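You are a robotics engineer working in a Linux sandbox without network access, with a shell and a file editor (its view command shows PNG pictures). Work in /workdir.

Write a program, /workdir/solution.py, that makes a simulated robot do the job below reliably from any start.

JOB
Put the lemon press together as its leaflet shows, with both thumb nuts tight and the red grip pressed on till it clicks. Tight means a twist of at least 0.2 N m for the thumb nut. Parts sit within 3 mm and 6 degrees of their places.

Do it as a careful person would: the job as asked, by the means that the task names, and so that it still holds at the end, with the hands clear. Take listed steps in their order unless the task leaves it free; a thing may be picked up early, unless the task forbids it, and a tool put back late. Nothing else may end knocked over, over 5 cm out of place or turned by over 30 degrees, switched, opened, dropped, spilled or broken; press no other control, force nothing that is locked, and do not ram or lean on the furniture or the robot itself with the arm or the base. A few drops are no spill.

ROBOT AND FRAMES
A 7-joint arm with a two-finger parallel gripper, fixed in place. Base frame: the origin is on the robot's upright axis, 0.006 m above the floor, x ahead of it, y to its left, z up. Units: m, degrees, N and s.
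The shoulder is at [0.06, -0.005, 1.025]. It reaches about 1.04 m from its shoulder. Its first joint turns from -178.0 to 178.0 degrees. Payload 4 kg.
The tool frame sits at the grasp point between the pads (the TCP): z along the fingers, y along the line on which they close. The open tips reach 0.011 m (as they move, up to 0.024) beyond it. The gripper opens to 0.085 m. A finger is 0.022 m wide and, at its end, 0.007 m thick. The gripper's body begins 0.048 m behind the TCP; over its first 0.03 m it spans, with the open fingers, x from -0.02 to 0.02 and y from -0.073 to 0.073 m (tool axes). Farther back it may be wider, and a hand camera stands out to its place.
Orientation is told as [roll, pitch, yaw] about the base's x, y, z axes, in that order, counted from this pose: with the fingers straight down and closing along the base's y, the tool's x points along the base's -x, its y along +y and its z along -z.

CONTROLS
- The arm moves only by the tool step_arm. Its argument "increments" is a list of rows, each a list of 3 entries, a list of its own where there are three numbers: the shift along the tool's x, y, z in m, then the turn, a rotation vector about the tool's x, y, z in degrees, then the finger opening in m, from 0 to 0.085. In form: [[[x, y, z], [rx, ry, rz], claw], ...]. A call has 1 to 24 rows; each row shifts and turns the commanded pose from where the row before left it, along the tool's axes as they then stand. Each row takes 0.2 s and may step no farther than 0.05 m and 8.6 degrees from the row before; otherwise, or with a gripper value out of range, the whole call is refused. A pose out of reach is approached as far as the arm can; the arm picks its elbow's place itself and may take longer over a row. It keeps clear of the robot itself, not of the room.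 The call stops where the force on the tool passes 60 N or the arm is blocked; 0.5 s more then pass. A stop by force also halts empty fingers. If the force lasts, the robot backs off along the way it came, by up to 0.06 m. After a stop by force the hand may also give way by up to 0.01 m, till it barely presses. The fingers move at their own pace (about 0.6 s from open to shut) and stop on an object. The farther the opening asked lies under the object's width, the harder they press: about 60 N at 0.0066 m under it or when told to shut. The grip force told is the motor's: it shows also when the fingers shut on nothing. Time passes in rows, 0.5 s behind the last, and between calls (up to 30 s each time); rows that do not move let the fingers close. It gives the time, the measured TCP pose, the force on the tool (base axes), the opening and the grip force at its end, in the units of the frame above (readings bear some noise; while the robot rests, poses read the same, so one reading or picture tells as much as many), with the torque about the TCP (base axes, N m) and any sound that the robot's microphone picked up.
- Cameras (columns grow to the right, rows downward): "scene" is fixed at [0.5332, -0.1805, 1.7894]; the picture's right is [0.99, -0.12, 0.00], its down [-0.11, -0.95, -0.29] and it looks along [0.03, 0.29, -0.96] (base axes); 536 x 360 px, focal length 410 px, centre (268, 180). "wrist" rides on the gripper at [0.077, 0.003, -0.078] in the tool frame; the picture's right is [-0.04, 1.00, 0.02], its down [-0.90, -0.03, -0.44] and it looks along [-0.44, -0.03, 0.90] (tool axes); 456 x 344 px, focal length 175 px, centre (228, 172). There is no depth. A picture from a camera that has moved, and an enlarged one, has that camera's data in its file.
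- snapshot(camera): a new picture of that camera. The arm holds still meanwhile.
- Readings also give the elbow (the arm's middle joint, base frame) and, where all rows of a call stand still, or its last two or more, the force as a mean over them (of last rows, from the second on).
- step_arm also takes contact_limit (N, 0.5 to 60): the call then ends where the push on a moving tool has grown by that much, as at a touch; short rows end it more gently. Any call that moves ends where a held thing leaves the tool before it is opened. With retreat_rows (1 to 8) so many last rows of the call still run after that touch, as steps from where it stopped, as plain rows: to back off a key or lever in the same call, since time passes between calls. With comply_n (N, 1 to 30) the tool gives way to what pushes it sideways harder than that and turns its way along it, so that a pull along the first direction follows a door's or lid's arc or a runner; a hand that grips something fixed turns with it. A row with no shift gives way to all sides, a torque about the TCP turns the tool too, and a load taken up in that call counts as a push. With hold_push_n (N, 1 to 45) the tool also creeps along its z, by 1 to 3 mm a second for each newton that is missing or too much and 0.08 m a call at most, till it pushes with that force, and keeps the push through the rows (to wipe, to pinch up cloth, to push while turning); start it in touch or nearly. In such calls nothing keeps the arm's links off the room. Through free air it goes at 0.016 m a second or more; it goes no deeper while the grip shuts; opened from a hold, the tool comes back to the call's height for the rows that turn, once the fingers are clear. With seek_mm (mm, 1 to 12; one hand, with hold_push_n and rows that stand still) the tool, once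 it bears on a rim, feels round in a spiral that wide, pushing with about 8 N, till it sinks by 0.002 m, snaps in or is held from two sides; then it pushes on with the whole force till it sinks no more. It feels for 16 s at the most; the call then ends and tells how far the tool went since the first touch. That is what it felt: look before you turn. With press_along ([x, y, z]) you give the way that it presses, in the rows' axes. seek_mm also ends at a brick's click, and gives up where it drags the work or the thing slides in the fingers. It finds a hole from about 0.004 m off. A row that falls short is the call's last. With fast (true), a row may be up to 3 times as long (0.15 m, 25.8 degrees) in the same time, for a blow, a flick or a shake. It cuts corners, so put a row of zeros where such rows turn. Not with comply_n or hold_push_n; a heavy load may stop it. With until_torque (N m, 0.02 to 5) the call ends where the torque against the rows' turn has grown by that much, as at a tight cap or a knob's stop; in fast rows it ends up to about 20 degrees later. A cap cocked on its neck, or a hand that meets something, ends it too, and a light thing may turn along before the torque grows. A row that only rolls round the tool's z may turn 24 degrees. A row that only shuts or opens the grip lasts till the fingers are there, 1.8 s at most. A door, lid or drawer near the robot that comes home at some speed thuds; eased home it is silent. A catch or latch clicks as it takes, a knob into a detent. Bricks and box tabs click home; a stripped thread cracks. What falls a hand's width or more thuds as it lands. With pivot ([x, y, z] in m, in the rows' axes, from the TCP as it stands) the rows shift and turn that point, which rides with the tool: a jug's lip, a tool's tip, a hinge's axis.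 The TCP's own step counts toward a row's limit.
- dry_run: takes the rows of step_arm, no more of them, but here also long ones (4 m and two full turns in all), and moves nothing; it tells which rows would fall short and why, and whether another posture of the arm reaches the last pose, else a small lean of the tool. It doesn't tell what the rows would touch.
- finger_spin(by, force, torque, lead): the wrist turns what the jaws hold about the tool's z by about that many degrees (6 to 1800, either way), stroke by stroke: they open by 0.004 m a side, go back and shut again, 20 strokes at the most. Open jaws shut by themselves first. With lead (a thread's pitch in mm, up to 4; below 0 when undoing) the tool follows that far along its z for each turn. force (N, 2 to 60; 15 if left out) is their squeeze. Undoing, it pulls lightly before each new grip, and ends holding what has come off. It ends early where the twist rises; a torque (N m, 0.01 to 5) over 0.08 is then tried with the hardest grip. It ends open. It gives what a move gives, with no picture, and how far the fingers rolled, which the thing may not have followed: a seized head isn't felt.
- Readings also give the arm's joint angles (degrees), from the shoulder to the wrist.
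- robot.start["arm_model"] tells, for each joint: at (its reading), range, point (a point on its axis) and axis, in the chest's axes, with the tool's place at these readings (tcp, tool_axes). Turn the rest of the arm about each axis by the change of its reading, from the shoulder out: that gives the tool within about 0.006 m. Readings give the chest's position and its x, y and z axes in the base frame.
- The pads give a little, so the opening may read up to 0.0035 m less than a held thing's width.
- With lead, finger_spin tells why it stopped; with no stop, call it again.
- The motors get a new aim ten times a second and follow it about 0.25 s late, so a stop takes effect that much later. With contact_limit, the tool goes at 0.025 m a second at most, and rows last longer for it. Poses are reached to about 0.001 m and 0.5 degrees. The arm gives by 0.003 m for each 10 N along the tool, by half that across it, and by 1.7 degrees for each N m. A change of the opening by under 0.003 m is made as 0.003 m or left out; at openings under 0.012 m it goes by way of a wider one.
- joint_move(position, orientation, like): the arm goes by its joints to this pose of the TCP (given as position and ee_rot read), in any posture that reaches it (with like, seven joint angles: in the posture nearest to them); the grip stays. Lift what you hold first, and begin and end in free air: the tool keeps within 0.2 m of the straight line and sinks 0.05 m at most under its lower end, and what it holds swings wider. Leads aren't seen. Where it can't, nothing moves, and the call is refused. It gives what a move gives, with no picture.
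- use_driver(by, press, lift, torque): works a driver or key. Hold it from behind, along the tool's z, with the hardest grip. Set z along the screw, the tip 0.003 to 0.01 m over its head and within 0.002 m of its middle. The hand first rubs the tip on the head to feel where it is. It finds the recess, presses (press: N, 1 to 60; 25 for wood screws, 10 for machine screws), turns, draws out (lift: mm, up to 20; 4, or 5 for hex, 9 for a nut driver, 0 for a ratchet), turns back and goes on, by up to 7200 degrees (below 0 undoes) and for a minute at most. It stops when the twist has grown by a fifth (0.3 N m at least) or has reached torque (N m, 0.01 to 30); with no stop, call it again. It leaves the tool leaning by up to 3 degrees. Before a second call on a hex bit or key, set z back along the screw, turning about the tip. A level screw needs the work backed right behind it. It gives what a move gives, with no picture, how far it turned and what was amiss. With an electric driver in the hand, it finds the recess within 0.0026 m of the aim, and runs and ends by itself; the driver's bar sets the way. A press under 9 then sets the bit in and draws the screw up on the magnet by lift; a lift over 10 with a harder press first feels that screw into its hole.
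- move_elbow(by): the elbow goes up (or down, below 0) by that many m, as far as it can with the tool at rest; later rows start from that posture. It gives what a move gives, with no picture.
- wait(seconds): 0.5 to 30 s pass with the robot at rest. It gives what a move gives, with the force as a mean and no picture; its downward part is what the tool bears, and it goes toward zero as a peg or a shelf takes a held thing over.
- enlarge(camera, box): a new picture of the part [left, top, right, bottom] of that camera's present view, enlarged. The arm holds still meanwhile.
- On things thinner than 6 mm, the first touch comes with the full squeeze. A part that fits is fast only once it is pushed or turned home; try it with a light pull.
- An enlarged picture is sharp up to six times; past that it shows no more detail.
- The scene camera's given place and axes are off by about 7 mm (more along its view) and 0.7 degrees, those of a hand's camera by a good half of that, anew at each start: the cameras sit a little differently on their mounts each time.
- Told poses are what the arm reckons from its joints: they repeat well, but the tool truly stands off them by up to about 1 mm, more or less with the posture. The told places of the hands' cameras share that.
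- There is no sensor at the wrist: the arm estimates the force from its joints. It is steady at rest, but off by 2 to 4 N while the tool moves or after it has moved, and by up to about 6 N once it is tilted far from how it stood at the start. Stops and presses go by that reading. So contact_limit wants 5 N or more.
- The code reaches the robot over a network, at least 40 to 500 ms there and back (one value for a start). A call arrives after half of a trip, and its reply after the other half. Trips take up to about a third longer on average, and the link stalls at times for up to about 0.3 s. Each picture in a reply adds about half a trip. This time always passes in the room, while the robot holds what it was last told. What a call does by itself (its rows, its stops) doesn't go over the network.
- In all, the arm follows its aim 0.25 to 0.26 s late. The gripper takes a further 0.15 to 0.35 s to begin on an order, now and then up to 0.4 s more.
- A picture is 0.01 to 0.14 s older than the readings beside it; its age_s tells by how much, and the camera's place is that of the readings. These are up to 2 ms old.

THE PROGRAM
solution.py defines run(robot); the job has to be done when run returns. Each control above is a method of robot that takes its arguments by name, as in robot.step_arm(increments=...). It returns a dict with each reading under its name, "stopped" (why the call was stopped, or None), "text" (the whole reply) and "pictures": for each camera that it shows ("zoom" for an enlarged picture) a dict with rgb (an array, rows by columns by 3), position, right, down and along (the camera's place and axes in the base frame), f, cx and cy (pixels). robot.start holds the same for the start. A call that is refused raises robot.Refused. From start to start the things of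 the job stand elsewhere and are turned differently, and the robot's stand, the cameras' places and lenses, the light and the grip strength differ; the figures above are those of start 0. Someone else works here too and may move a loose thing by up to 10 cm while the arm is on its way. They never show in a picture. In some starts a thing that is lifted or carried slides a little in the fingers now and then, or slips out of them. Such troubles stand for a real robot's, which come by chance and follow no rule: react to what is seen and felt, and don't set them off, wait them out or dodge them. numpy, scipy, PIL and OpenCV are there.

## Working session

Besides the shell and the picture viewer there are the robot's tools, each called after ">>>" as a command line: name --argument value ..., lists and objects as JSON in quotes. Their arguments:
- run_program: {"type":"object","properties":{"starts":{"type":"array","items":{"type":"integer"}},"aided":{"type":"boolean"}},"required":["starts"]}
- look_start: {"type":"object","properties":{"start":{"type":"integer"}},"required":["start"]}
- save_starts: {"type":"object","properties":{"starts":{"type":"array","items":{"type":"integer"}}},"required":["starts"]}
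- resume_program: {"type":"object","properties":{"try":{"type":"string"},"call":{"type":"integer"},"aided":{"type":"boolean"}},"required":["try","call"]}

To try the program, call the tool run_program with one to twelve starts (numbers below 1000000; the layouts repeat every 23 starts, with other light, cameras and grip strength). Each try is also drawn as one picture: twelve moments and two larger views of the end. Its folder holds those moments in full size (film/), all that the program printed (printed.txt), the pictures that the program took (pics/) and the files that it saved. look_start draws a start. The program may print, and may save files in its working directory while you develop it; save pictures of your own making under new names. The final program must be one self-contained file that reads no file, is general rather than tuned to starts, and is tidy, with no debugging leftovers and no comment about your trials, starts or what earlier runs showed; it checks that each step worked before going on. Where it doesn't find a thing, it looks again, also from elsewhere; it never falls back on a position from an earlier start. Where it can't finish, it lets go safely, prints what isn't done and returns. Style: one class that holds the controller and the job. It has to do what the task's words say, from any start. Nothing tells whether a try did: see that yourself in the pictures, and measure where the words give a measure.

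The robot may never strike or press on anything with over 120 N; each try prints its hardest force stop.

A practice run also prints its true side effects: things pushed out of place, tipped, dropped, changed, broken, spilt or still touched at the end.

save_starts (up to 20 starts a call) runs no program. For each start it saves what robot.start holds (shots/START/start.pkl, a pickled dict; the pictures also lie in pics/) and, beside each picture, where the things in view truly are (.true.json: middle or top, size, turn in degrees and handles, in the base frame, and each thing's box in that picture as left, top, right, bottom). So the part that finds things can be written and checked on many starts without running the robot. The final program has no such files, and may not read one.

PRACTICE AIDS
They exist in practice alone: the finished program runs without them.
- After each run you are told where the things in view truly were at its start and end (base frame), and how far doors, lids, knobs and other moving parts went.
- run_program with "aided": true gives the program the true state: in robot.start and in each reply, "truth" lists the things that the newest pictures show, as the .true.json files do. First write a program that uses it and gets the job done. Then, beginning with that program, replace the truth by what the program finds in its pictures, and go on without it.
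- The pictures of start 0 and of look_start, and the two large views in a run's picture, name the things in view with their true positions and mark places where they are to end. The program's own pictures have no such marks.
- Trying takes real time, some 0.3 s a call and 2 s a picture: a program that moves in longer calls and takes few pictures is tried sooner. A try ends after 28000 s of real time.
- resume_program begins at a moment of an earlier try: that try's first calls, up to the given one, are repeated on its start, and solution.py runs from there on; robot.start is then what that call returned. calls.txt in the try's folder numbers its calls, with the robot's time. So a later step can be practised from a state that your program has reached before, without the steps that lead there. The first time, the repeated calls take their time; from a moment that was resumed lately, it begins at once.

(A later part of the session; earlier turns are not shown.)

```bash
cd /workdir; wc -l src/*.py; cat tools/build.sh; ls runs | tail -20
```

```text
   113 src/00_head.py
   164 src/10_shapes.py
   214 src/15_parts.py
   183 src/20_vision.py
   145 src/22_calibrate.py
   264 src/24_search.py
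   164 src/30_hand.py
   279 src/50_arm.py
   172 src/55_find.py
   546 src/60_work.py
     2 src/90_run.py
  2246 total
#!/bin/bash
# build.sh [dev|final] [extra files]
cd /workdir; m=$1; shift
if [ "$m" = final ]; then cat src/*.py > solution.py; else cat src/*.py dev_log.py "$@" > solution.py; fi
python3 -c "import ast;ast.parse(open('solution.py').read())" && wc -l solution.py
030_start0
030_start3
031_start100
031_start101
031_start103
031_start92
031_start94
031_start97
031_start98
031_start99
032_start92
033_start92
034_start115
034_start116
034_start118
034_start119
034_start121
034_start123
034_start124
034_start125
```

```bash
cd /workdir; cat src/00_head.py src/10_shapes.py src/15_parts.py src/30_hand.py
```

```text
"""Assembles the lemon press in the order of its leaflet.

The hand camera is calibrated on a first survey of the table. Every part is
then found and measured by fitting the edges of its model to the pictures: on
the table, in the fingers, and once more in its seat.
"""
import contextlib
import functools
import itertools
from types import SimpleNamespace

import cv2
import numpy as np
from numpy.linalg import inv
from scipy.linalg import eigvalsh
from scipy.sparse import coo_matrix
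from scipy.sparse.csgraph import connected_components
from scipy.spatial import cKDTree
from scipy.spatial.transform import Rotation

MM = 0.001
UP = np.array([0.0, 0.0, 1.0])
LEVEL = np.array([1.0, 1.0, 0.0])
WORK_HEIGHTS = (0.66, 1.05)     # the table and all on it are sought in between
TABLE_HEIGHTS = np.arange(0.68, 0.81, 0.008)
BOARD, RAIL, PEG = 0.0115, 0.019, 0.03      # their heights over the table
SEEN = 0.25     # the share of its edges that has to show of a thing
STILL_ROWS = 2  # let the arm come to rest after a fast move
MOST_ACTIONS = 18   # takes, puts and checks that one step of the leaflet gets
MOST_LOOKS = 3      # at a spot that shows a part which then can't be had


def require(condition, setback):
    if not condition:
        raise RuntimeError(setback)


# ---------------------------------------------------------------- geometry

def unit(v):
    return v / (np.linalg.norm(v, axis=-1, keepdims=True) + 1e-12)


def wrap(degrees, period=360.0):
    return (degrees + period / 2) % period - period / 2


def turn(axis, degrees):
    """Rotation matrix about the axis 'x', 'y' or 'z'."""
    i, j = {"x": (1, 2), "y": (2, 0), "z": (0, 1)}[axis]
    cos, sin = np.cos(np.radians(degrees)), np.sin(np.radians(degrees))
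    axes = np.eye(3)
    axes[i, i], axes[i, j], axes[j, i], axes[j, j] = cos, -sin, sin, cos
    return axes


def spin(vector):
    """Rotation matrix of a rotation vector in radians."""
    return Rotation.from_rotvec(vector).as_matrix()


def rotvec(axes):
    return Rotation.from_matrix(axes).as_rotvec()


def swing(a, b):
    """Rotation vector of the shortest turn of direction a onto b."""
    axis = np.cross(a, b)
    size = np.linalg.norm(axis)
    if size < 1e-9:
        axis = np.cross(a, np.roll(a, 1))
    return unit(axis) * np.arctan2(size, np.dot(a, b))


def frame(position=(0, 0, 0), axes=None):
    pose = np.eye(4)
    pose[:3, 3] = position
    if axes is not None:
        pose[:3, :3] = axes
    return pose


def shifted(pose, by):
    return frame(pose[:3, 3] + by, pose[:3, :3])


def apply(pose, points):
    return np.asarray(points) @ pose[:3, :3].T + pose[:3, 3]


def at_height(pose, height):
    return shifted(pose, UP * (height - pose[2, 3]))


def apart(a, b):
    """Level distance between two poses."""
    return np.linalg.norm((a - b)[:2, 3])


def angle_between(a, b):
    return np.degrees(np.arccos(np.clip((np.sum(a[:3, :3] * b[:3, :3]) - 1) / 2,
                                        -1, 1)))


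def lean(pose):
    """Degrees by which a pose's z axis stands off the vertical."""
    return np.degrees(np.arccos(np.clip(pose[2, 2], -1, 1)))


def bearing(v):
    return np.degrees(np.arctan2(v[1], v[0]))


# ------------------------------------------------------------------ shapes

def arc(x, y, radius, start=0.0, end=360.0):
    """Points of an arc in mm; a falling angle makes the rim of a hole."""
    angles = np.radians(np.linspace(start, end, 40))
    return np.c_[x + radius * np.cos(angles), y + radius * np.sin(angles)]


def turned(profile, x=0.0, outline=1.0):
    """Solid of revolution about an upright axis at x.

    The profile lists (radius, height, mark) in mm, outward along the foot and
    then up. The mark tells how clearly that rim shows as a line, and outline
    the same for the solid's silhouette.
    """
    profile = np.array(profile, float)
    corners, centre = profile[:, :2] * MM, np.array([x * MM, 0, 0])
    sides = np.roll(corners, -1, 0) - corners
    normals = unit(sides[:, ::-1] * [1, -1])

    def round_axis(radius, spacing, least):
        count = max(least, int(2 * np.pi * radius / spacing))
        angles = np.arange(count) * 2 * np.pi / count
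        return np.c_[np.cos(angles), np.sin(angles), np.zeros(count)]

    rims, flanks, skin = [], [], []
    for i, (radius, height) in enumerate(corners):
        if radius > 0:
            out = round_axis(radius, 2.5 * MM, 24)
            faces = [out * n[0] + UP * n[1] for n in normals[[i - 1, i]]]
            rims.append(np.c_[
                centre + out * radius + UP * height, np.cross(UP, out),
                faces[0], faces[1],
                np.tile([profile[i, 2], outline], (len(out), 1))])
        length = np.linalg.norm(sides[i])
        if radius + abs(sides[i, 0]) == 0:
            continue
        count = int(np.ceil(length / (3 * MM)))
        for share in (np.arange(count) + 0.5) / count:
            r, z = corners[i] + share * sides[i]
            flanks.append([centre[0], 0, z, r, *normals[i], outline])
            out = round_axis(r, 5 * MM, 6)
            skin.append(np.c_[centre + out * r + UP * z,
                              out * normals[i, 0] + UP * normals[i, 1]])

    def hides(points, eye):
        """Which points have a face of the solid between them and the eye."""
        start = (points - centre)[:, None]
        ray = (eye - points)[:, None]
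        nr, nz = normals.T
        level = (corners * normals).sum(1) - nz * start[..., 2]
        slope = -nz * ray[..., 2]
        a = nr ** 2 * (ray[..., :2] ** 2).sum(-1) - slope ** 2 + 1e-18
        b = nr ** 2 * (start * ray)[..., :2].sum(-1) - level * slope
        c = nr ** 2 * (start[..., :2] ** 2).sum(-1) - level ** 2
        square = b * b - a * c
        root = np.sqrt(np.maximum(square, 0))
        hidden = np.zeros(len(points), bool)
        for t in ((root - b) / a, (-root - b) / a):
            hit = start + t[..., None] * ray
            dr = np.hypot(hit[..., 0], hit[..., 1]) - corners[:, 0]
            dz = hit[..., 2] - corners[:, 1]
            along = (dr * sides[:, 0] + dz * sides[:, 1]) / (sides ** 2).sum(1)
            hidden |= ((t > 0) & (t < 1) & (along >= 0) & (along <= 1)
                       & (abs(dr * nr + dz * nz) < 1e-6)).any(1)
        return hidden

    return SimpleNamespace(rims=np.vstack(rims), flanks=np.array(flanks),
                           skin=np.vstack(skin), hides=hides)


def plate(loops, low, high):
    """Flat solid between two heights; its loops have it on their left."""
    rims, skin = [], []
    for loop in loops:
        loop = np.vstack([loop, loop[:1]])
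        run = np.r_[0, np.cumsum(np.linalg.norm(np.diff(loop, axis=0), axis=1))]
        marks = np.linspace(0, run[-1], max(20, int(run[-1] / 3)), False)
        before, at, after = (
            np.c_[np.interp((marks + d) % run[-1], run, loop[:, 0]),
                  np.interp((marks + d) % run[-1], run, loop[:, 1]),
                  0 * marks] * MM for d in (-0.5, 0, 0.5))
        along = unit(after - before)
        out = np.cross(along, UP)
        for height, side, mark in ((low, -1, 0.6), (high, 1, 1.0)):
            rims.append(np.c_[
                at + UP * height * MM, along, out,
                np.tile([0, 0, side, mark, mark], (len(at), 1))])
            skin.append(np.c_[at + UP * (height - side) * MM, out][::2])
    reach, fine = np.abs(np.vstack(loops)).max() + 1, 5
    size = int(2 * reach * fine)
    face = cv2.fillPoly(
        np.zeros((size, size), np.uint8),
        [np.round((loop + reach) * fine).astype(np.int32) for loop in loops], 1)
    rows, columns = np.nonzero(face[::4 * fine, ::4 * fine])
    skin.append(np.c_[(np.c_[columns, rows] * 4 - reach) * MM,
                      np.tile([high * MM, 0, 0, 1], (len(rows), 1))])

    def hides(points, eye):
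        ray = eye - points
        levels = np.linspace(low + 1, high, 4)[:, None] * MM
        t = (levels - points[:, 2]) / (ray[:, 2] + 1e-12)
        hit = (points + t[..., None] * ray)[..., :2] / MM
        cell = np.clip(np.round((hit + reach) * fine), 0, size - 1).astype(int)
        inside = face[cell[..., 1], cell[..., 0]] > 0
        return (inside & (t > 0) & (t < 1)).any(0)

    return SimpleNamespace(rims=np.vstack(rims), flanks=np.zeros((0, 7)),
                           skin=np.vstack(skin), hides=hides)


def wires(lines):
    """Lines, each by its two ends in mm, that show from the side of +x."""
    rims = np.array([np.r_[a + share * (b - a), unit(b - a), 1, 0, 0, 1, 0, 0, 1, 1]
                     for a, b in np.array(lines) * MM
                     for share in np.linspace(0.15, 0.85, 8)])
    return SimpleNamespace(rims=rims, flanks=np.zeros((0, 7)), skin=rims[:, :6],
                           hides=lambda points, eye: np.zeros(len(points), bool))


def joined(*solids):
    return SimpleNamespace(
        rims=np.vstack([s.rims for s in solids]),
        flanks=np.vstack([s.flanks for s in solids]),
        skin=np.vstack([s.skin for s in solids]),
        hides=lambda points, eye: np.any(
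            [s.hides(points, eye) for s in solids], axis=0))


def bar(span, width, boss, bore, hole, height):
    """Bar with a round boss in the middle and a hole for each rod."""
    neck = np.degrees(np.arcsin(width / boss))
    half = np.vstack([arc(span, 0, width, -90, 90),
                      arc(0, 0, boss, neck, 180 - neck)])
    holes = [arc(x, 0, radius, 360, 0)
             for x, radius in ((0, bore), (span, hole), (-span, hole))]
    return plate([np.vstack([half, -half])] + holes, 0, height)


def edges_seen(solid, eye):
    """Points, directions and weights of the lines that an eye sees."""
    rims = solid.rims
    sight = eye - rims[:, :3]
    first = (sight * rims[:, 6:9]).sum(1) > 0
    second = (sight * rims[:, 9:12]).sum(1) > 0
    weight = np.where(first != second, rims[:, 12:].max(1), rims[:, 12] * first)
    lines = [np.c_[rims[:, :6], unit(rims[:, 6:9] + rims[:, 9:12]), weight]]
    centre = solid.flanks[:, :3]
    radius, nr, nz, mark = solid.flanks[:, 3:].T[:, :, None]
    sight = eye - centre
    cos = (nr * radius - nz * sight[:, 2:]) / (
        nr * np.linalg.norm(sight[:, :2], axis=1, keepdims=True) + 1e-12)
    for side in (-1, 1):
        angle = (np.arctan2(sight[:, 1:2], sight[:, :1])
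                 + side * np.arccos(np.clip(cos, -1, 1)))
        out = np.c_[np.cos(angle), np.sin(angle), 0 * angle]
        lines.append(np.c_[centre + out * radius, UP * nr - out * nz,
                           out * nr + UP * nz, mark * (abs(cos) < 0.95)])
    lines = np.vstack(lines)
    lines = lines[lines[:, 9] > 0]
    lines = lines[~solid.hides(lines[:, :3] + 0.2 * MM * lines[:, 6:9], eye)]
    return lines[:, :3], lines[:, 3:6], lines[:, 9]


# ------------------------------------------------------------------- parts
# Lengths are those of the drawing in mm; the real parts share one scale.

ROD_X, ROD_TOP = 68.0, 191.0
USUAL_SCALE = 0.96


def rod(x, foot):
    return turned([(0, foot, 0), (3.75, foot, 0), (3.75, 177.9, 0),
                   (3.93, 178, 1), (3.93, 188, 0), (2.85, ROD_TOP, 1),
                   (0, ROD_TOP, 0)], x)


def base_plate():
    corners = [arc(x * 65.8, y * 26, 28.5, 90 * i, 90 * i + 90)
               for i, (x, y) in enumerate([(1, 1), (-1, 1), (-1, -1), (1, -1)])]
    ring = turned([(26.1, 18, 0.4), (30.7, 18, 0.4), (30.7, 23, 0.6),
                   (27.5, 23, 0.6)], outline=0.6)
    return joined(plate([np.vstack(corners)], 3, 16.3), ring)


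def sleeve(radius, height, outline):
    return turned([(5.4, 0, 0.5), (radius, 0, outline), (radius, height, 1),
                   (5.4, height, 0.5), (4.35, height - 1.15, 1),
                   (4.35, 1.15, 1)], outline=outline)


def thumb_nut():
    angles = np.radians(np.arange(0, 360, 5.0))
    lobes = (14.39 + 0.62 * np.cos(6 * angles)) * [np.cos(angles), np.sin(angles)]
    hole = 4.56 * np.c_[np.cos(angles), -np.sin(angles)][::12]
    collar = turned([(0, 1.2, 0), (4.1, 1.2, 1), (5.3, 0, 0.7), (7.8, 0, 0.7),
                     (7.8, 5, 0.3), (0, 5, 0)], outline=0.5)
    return joined(plate([lobes.T, hole], 5, 16), collar)


def kind(solid, height, colour, **more):
    """A kind of part. Its looks repeat after period degrees, or it is round.
    It stands at one of its tilts, or lies at a fallen one."""
    return SimpleNamespace(**{
        "solid": solid, "height": height * MM, "colour": colour, "count": 1,
        "period": 0, "tilts": (0,), "fallen": (), "rough": 0.2 * MM,
        "least_lean": 2, **more})


# hue and its spread in degrees, least and most saturation, most lightness
COLOURS = {"yellow": (48, 12, 0.4, 1, 9), "orange": (28, 8, 0.65, 1, 9),
           "red": (2, 8, 0.55, 1, 9), "brass": (40, 12, 0.5, 1, 9),
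           "black": (0, 180, 0, 0.42, 0.62), "steel": (0, 180, 0, 0.6, 9),
           "white": (0, 180, 0, 0.4, 9)}
KINDS = {       # the largest first, as they are searched for
    "base": kind(joined(base_plate(), rod(-ROD_X, 18), rod(ROD_X, 18)),
                 ROD_TOP, "yellow", period=180),
    "ring bridge": kind(bar(ROD_X, 14, 38, 26, 4.55, 7.8), 8, "yellow",
                        period=180),
    "crossbar": kind(bar(ROD_X, 11.7, 18.75, 10.3, 4.65, 9.7), 10, "black",
                     period=180),
    "pip strainer": kind(
        turned([(0, 0, 0), (25, 0, 1), (25, 6, 0), (38.15, 6, 1),
                (39.15, 24, 1), (36.7, 24, 0.5), (35.2, 9.9, 0.2),
                (4, 9.9, 0.3), (4, 18.1, 0.3), (1.7, 21, 0.3), (0, 21, 0)]),
        24, "white", fallen=(180,)),
    "domed plunger": kind(
        turned([(0, 38, 0), (30.2, 25.7, 0.5), (30.2, 0, 1), (33.5, 0, 0.2),
                (33.5, 27, 1), (20.2, 43, 0), (6, 45.2, 0.5), (6, 108.5, 1),
                (4.8, 109.8, 1), (3, 109.8, 0.3), (3, 117.6, 1), (1.4, 120, 1),
                (0, 120, 0)], outline=0.5), 120, "steel", fallen=(108,)),
    "steel beaker": kind(
        turned([(0, 0, 0), (24.9, 0, 0.2), (27.35, 50.3, 1), (26, 50.3, 1),
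                (23.4, 1.7, 0.3), (0, 1.7, 0)], outline=0.2), 52, "steel",
        fallen=(87, 180)),
    "palm grip": kind(
        turned([(0, 10, 0), (3.4, 10, 0), (3.4, 0, 1), (10.8, 0, 1), (18.8, 8, 0),
                (21.1, 13, 0), (21.1, 19, 0), (20.3, 23.8, 0), (15.8, 27.9, 0),
                (8, 29.3, 0), (0, 30, 0)]), 30, "red", tilts=(0, 47),
        fallen=(90, 180), rough=0.3 * MM, least_lean=12),
    "reamer cone": kind(
        turned([(0, 11, 0), (4.5, 11, 0), (4.5, 0, 1), (22.2, 0, 1), (21.9, 8.2, 0),
                (21, 16.4, 0), (18.8, 24.6, 0), (12.7, 31.7, 0), (5.1, 35.8, 0),
                (0, 37.6, 0)]), 37.6, "orange", fallen=(90, 180), rough=0.5 * MM,
        least_lean=10),
    "guide bush": kind(
        turned([(6.55, 0, 0.5), (9.5, 0, 0.5), (9.5, 10, 0), (14, 10, 1),
                (14, 20, 1), (7, 20, 0.5), (6.55, 19.4, 1)]), 20, "brass",
        fallen=(66, 90, 180)),
    "thumb nut": kind(thumb_nut(), 16, "black", count=2, period=60,
                      fallen=(90, 180)),
    "short sleeve": kind(sleeve(9.35, 60, 1), 60, "black", count=2,
                         fallen=(90,)),
    "long sleeve": kind(sleeve(8, 82, 0.25), 82, "steel", count=2,
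                        fallen=(90,)),
}
REVERSIBLE = ("short sleeve", "long sleeve")
FASTENED = ("thumb nut", "palm grip")
ANY_PITCH = range(-70, 71, 10)


def hold(width, height, bite, **more):
    """How a part is held: its width there, and the point of its axis that
    lies by bite behind the finger tips and by out toward the camera. It may be
    let go by one of its drops above its seat, where a rod, peg or stem already
    guides it."""
    return SimpleNamespace(**{
        "width": width * MM, "height": height * MM, "bite": bite * MM, "out": 0,
        "endwise": False, "pitches": range(-40, 51, 10), "squeeze": 7 * MM,
        "drops": (0,), **more})


def by_ends(length, bite):
    return hold(length, length / 2, bite, endwise=True, pitches=(0, 180))


HOLDS = {   # the one for fitting a part first, then those for moving a fallen one
    "steel beaker": [hold(53.6, 46, 9, squeeze=4.5 * MM), by_ends(51, -12)],
    "short sleeve": [hold(18.7, 51, 8, pitches=ANY_PITCH, drops=(0, 30, 66)),
                     by_ends(60, 0)],
    "ring bridge": [hold(76, 4, 6, pitches=range(-20, 31, 10)),
                    hold(28, 4, 6, out=50 * MM)],
    "pip strainer": [hold(78.2, 21, 9, squeeze=4.5 * MM)],
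    "reamer cone": [hold(44, 9, 4, drops=(0, 3, 6)), by_ends(37, 5)],
    "domed plunger": [hold(11.9, 88, 14, pitches=ANY_PITCH), hold(11.9, 68, 6),
                      by_ends(44, -10)],
    "long sleeve": [hold(16, 70, 11, pitches=ANY_PITCH), by_ends(82, 0)],
    "crossbar": [hold(37.8, 5, 6.5, pitches=range(-20, 31, 10)),
                 hold(23.4, 5, 6.5, out=50 * MM)],
    "guide bush": [hold(28, 16, 3.5, drops=(0, 2, 4, 6)), by_ends(20, 1)],
    "thumb nut": [hold(29, 11, 6, pitches=(0,), squeeze=9 * MM), by_ends(16, 1)],
    "palm grip": [hold(42, 16, 8), by_ends(30, 5)]}


def step(name, side, entry, caught, foot, guides=()):
    """A step of the leaflet, by the heights of the part's foot: at entry it
    meets its guides (the rods, unless parts are named), below caught they hold
    it safely, and at foot it is home."""
    return SimpleNamespace(name=name, x=side * ROD_X * MM, entry=entry * MM,
                           caught=caught * MM, foot=foot * MM, guides=guides)


STEPS = [
    step("short sleeve", -1, ROD_TOP, 170, 18),
    step("short sleeve", 1, ROD_TOP, 170, 18),
    step("steel beaker", 0, 23, 20.5, 18, ["base"]),
    step("ring bridge", 0, ROD_TOP, 170, 78),
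    step("pip strainer", 0, 86, 82.5, 80, ["ring bridge"]),
    step("reamer cone", 0, 101, 97.5, 90, ["pip strainer"]),
    step("domed plunger", 0, 104, 94, 90, ["pip strainer"]),
    step("long sleeve", -1, ROD_TOP, 170, 86),
    step("long sleeve", 1, ROD_TOP, 170, 86),
    step("crossbar", 0, 199, 183, 168),
    step("guide bush", 0, 199, 175.5, 168, ["domed plunger", "crossbar"]),
    step("thumb nut", -1, ROD_TOP, 189, 178),
    step("thumb nut", 1, ROD_TOP, 189, 178),
    step("palm grip", 0, 210, 205, 199, ["domed plunger"])]
ROD_TIP = rod(0, 172)
FEELING = [turn("z", 137.5 * i) @ [0.65 * MM * np.sqrt(max(i - 1, 0)), 0, 0]
           for i in range(12)]      # a spiral of aims round a seat
THREAD_LEAD = 1.25 * MM
NUT_SEATED = 0.17   # N m of twist that tell that a nut has met the crossbar
NUT_TIGHT = 0.45    # 0.2 N m and room for the error of the wrist's reading
NUT_SLACK = 12 * MM
PORTION, MOST_PORTIONS = 12, 120    # a nut's last degrees are turned in portions


def make_thing(name, pose, scale):
    return SimpleNamespace(name=name, solid=KINDS[name].solid, pose=pose,
                           scale=scale, rough=KINDS[name].rough, aside=False,
                           hold=0)


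def altered(thing, **changes):
    return SimpleNamespace(**{**vars(thing), **changes})


def to_world(thing, points):
    return apply(thing.pose, np.asarray(points) * thing.scale)


def to_local(thing, points):
    return apply(inv(thing.pose), points) / thing.scale


def skin_of(thing):
    return to_world(thing, thing.solid.skin[:, :3])


def middle_of(thing):
    return to_world(thing, UP * KINDS[thing.name].height / 2)


def hold_of(part):
    return HOLDS[part.name][part.hold]


def width_of(part):
    return hold_of(part).width * part.scale


def resting_tilts(part):
    """The tilts at which a part may be set down: upright, as it lay, or turned
    up part of the way, from where it tips onto a face."""
    tilt = lean(part.pose)
    if hold_of(part).endwise:
        return [tilt, -tilt]
    tilts = [] if part.name in REVERSIBLE else list(range(10, min(int(tilt), 111), 10))
    return [0] + [side * each for each in tilts + [tilt] if each > 8
                  for side in (1, -1)]


def swung(thing, axes, pivot=None):
    """The thing turned further by these axes, about a pivot or its middle."""
    pivot = middle_of(thing) if pivot is None else pivot
    return altered(thing, pose=frame(pivot - axes @ pivot, axes) @ thing.pose)


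# -------------------------------------------------------------------- hand

def tip_reach(opening):
    """How far the finger tips stand beyond the TCP."""
    return np.sqrt(0.05715 ** 2 - (opening / 2 - 0.0052) ** 2) - 0.0323


def finger_boxes(opening):
    """Low and high corners of boxes round the fingers, in the tool frame."""
    gap, tip = opening / 2 / MM, tip_reach(opening) / MM
    boxes = np.array([
        [[-11, gap, tip - 38], [11, gap + 7.5, tip]],
        [[-11, gap + 6, tip - 45], [11, gap + 15, tip - 14]],
        [[-19, gap + 6, tip - 75], [19, gap + 32, tip - 38]]])
    mirrored = np.sort(boxes * [1, -1, 1], axis=1)
    return np.vstack([boxes, mirrored]) * MM


OPEN = 0.085
RELEASE = 5 * MM    # by this much the fingers open beyond a part to let it go
DOWN = np.diag([-1.0, 1.0, -1.0])
SHOULDER = np.array([0.06, -0.005, 1.025])
UPPER_ARM, FOREARM, WRIST_BACK = 0.4208, 0.3144, 0.3095
WRIST_RANGE = (0.245, 0.729)
SHARPEST_BEND = np.cos(np.radians(112))     # of the tool against the forearm
WRIST_SWING = 125   # degrees of the last joint, either way, that a stroke uses
BODY_BOXES = MM * np.array([
    [[-20, -62, -95], [20, 62, -48]],       # knuckles
    [[-38, -26, -145], [38, 26, -80]],      # round housing, as a cross
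    [[-26, -38, -145], [26, 38, -80]],
    [[-62, -19, -130], [-30, 19, -88]],     # plug
    [[30, -8, -110], [75, 8, -82]],         # camera bracket
    [[62, -19, -110], [104, 19, -70]],      # camera
    [[35, -48, -185], [74, 48, -140]],      # the arm's own sensor head
    [[-42, -42, -270], [42, 42, -140]],     # wrist
    [[-60, -60, -360], [60, 60, -260]]])
FOREARM_BOX = MM * np.array([[[-50, -50, -50], [50, 50, 250]]])


def hand_axes(heading, pitch=0.0):
    """Tool axes with the camera toward heading; pitch swings it over the TCP."""
    return turn("z", heading + 180) @ DOWN @ turn("y", pitch)


def wrist_of(pose):
    """Place of the wrist's centre, from the shoulder."""
    return pose[:3, 3] - WRIST_BACK * pose[:3, 2] - SHOULDER


def posture(pose):
    """A tool pose's slant as a rotation vector, and its camera's heading.

    The heading lies within half a turn of the arm's own, as the last joint does.
    """
    slant = swing(-UP, pose[:3, 2])
    arm = bearing(wrist_of(pose))
    return slant, arm + wrap(bearing(spin(-slant) @ pose[:3, 0]) - arm)


def between(start, goal, pace=0.045):
    """Poses on the way to goal, each at most one row from the last."""
    (slant, heading), (end_slant, end_heading) = posture(start), posture(goal)
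    way = goal[:3, 3] - start[:3, 3]
    degrees = (abs(end_heading - heading)
               + np.degrees(np.linalg.norm(end_slant - slant)))
    count = int(max(np.linalg.norm(way) / pace, degrees / 8.4)) + 1
    return [frame(start[:3, 3] + share * way,
                  spin(slant + share * (end_slant - slant))
                  @ hand_axes(heading + share * (end_heading - heading)))
            for share in np.arange(1, count + 1) / count]


def thinned(poses):
    """The poses after the first, without those that one row can pass over."""
    kept = [poses[0]]
    for pose, after in zip(poses[1:], poses[2:]):
        here, row = inv(kept[-1]) @ pose, inv(kept[-1]) @ after
        if (np.linalg.norm(row[:3, 3]) > 0.042
                or angle_between(kept[-1], after) > 8.5
                or np.linalg.norm(np.cross(here[:3, 3], unit(row[:3, 3]))) > MM):
            kept.append(pose)
    return kept[1:] + poses[-1:]


def forearm_of(pose):
    """The way that the forearm points, with the elbow up."""
    wrist = wrist_of(pose)
    span = np.linalg.norm(wrist)
    cos = (span ** 2 + FOREARM ** 2 - UPPER_ARM ** 2) / (2 * span * FOREARM)
    under = unit(wrist * wrist[2] / span ** 2 - UP)
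    return wrist / span * cos + under * np.sqrt(max(1 - cos ** 2, 0))


def in_reach(pose):
    wrist = wrist_of(pose)
    return (WRIST_RANGE[0] < np.linalg.norm(wrist) < WRIST_RANGE[1]
            and pose[2, 2] < -0.15
            and forearm_of(pose) @ pose[:3, 2] > SHARPEST_BEND
            and abs(posture(pose)[1] - bearing(wrist)) < 160)


def within_reach(pose):
    """The pose, shifted level and stood up by as much as the arm needs."""
    for _ in range(20):
        wrist = wrist_of(pose)
        limits = np.sqrt(np.maximum(np.square(WRIST_RANGE) - wrist[2] ** 2, 0.04))
        out = np.linalg.norm(wrist[:2])
        pose = shifted(pose, unit(wrist * LEVEL) * (np.clip(out, *limits) - out))
        if forearm_of(pose) @ pose[:3, 2] > SHARPEST_BEND:
            break
        pose[:3, :3] = spin(-0.08 * posture(pose)[0]) @ pose[:3, :3]
    return pose


def shadow(pose, boxes, points, margin):
    """How far near points lie outside each face of the space above each box.

    Gives that for the upright faces and the lower ones, and the latter's slopes.
    """
    sides = np.cross(pose[:3, :3].T, UP)
    sides = unit(sides[np.linalg.norm(sides, axis=1) > 0.01])
    under = -pose[:3, :3].T * np.copysign(1, pose[2, :3, None])
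    normals = np.vstack([sides, -sides, under])
    faces = (boxes[..., None] * (normals @ pose[:3, :3]).T).max(1).sum(1)
    depth = normals @ points.T - normals @ pose[:3, 3:]
    near = (depth[:-3] < faces.max(0)[:-3, None] + margin).all(0)
    outside = np.subtract(depth.compress(near, 1)[:, None], faces.T[..., None],
                          order="C", dtype=np.float32)
    return outside[:-3].max(0), outside[-3:], abs(under[:, 2, None, None]) + 1e-9


def clearances(pose, boxes, points, most=0.03):
    """The room that each box has from the points on its way down to a pose."""
    points = points[points[:, 2] > lowest(pose, boxes) - most]
    aside, below, _ = shadow(pose, boxes, points, most)
    return np.maximum(aside, below.max(0)).min(1, initial=most)


def headroom(pose, boxes, points, margin):
    """How far the boxes must rise to pass over the points by the margin."""
    points = points[points[:, 2] > lowest(pose, boxes) - margin]
    aside, below, slope = shadow(pose, boxes, points, margin)
    return ((margin - below) / slope).min(0)[aside < margin].max(initial=0)


def lowest(pose, boxes):
    return pose[2, 3] + (boxes * pose[2, :3]).min(1).sum(1).min()


def grasp_of(part, heading, pitch):
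    """The tool's pose in the frame of a part that it holds."""
    how = hold_of(part)
    axes = (turn("z", heading + 90) @ turn("x", 90) @ hand_axes(pitch)
            if how.endwise else hand_axes(heading, pitch))
    corner = 5.2 * MM * np.sin(np.radians(-2 * pitch)) * (how.bite < 7 * MM)
    ahead = [how.out + corner, 0, tip_reach(how.width * part.scale) - how.bite]
    return frame(UP * how.height * part.scale - axes @ ahead, axes)


def polar_pose(azimuth, radius, height, heading, pitch):
    place = SHOULDER * LEVEL + turn("z", azimuth) @ [radius, 0, height]
    return frame(place, hand_axes(azimuth + heading, pitch))
```

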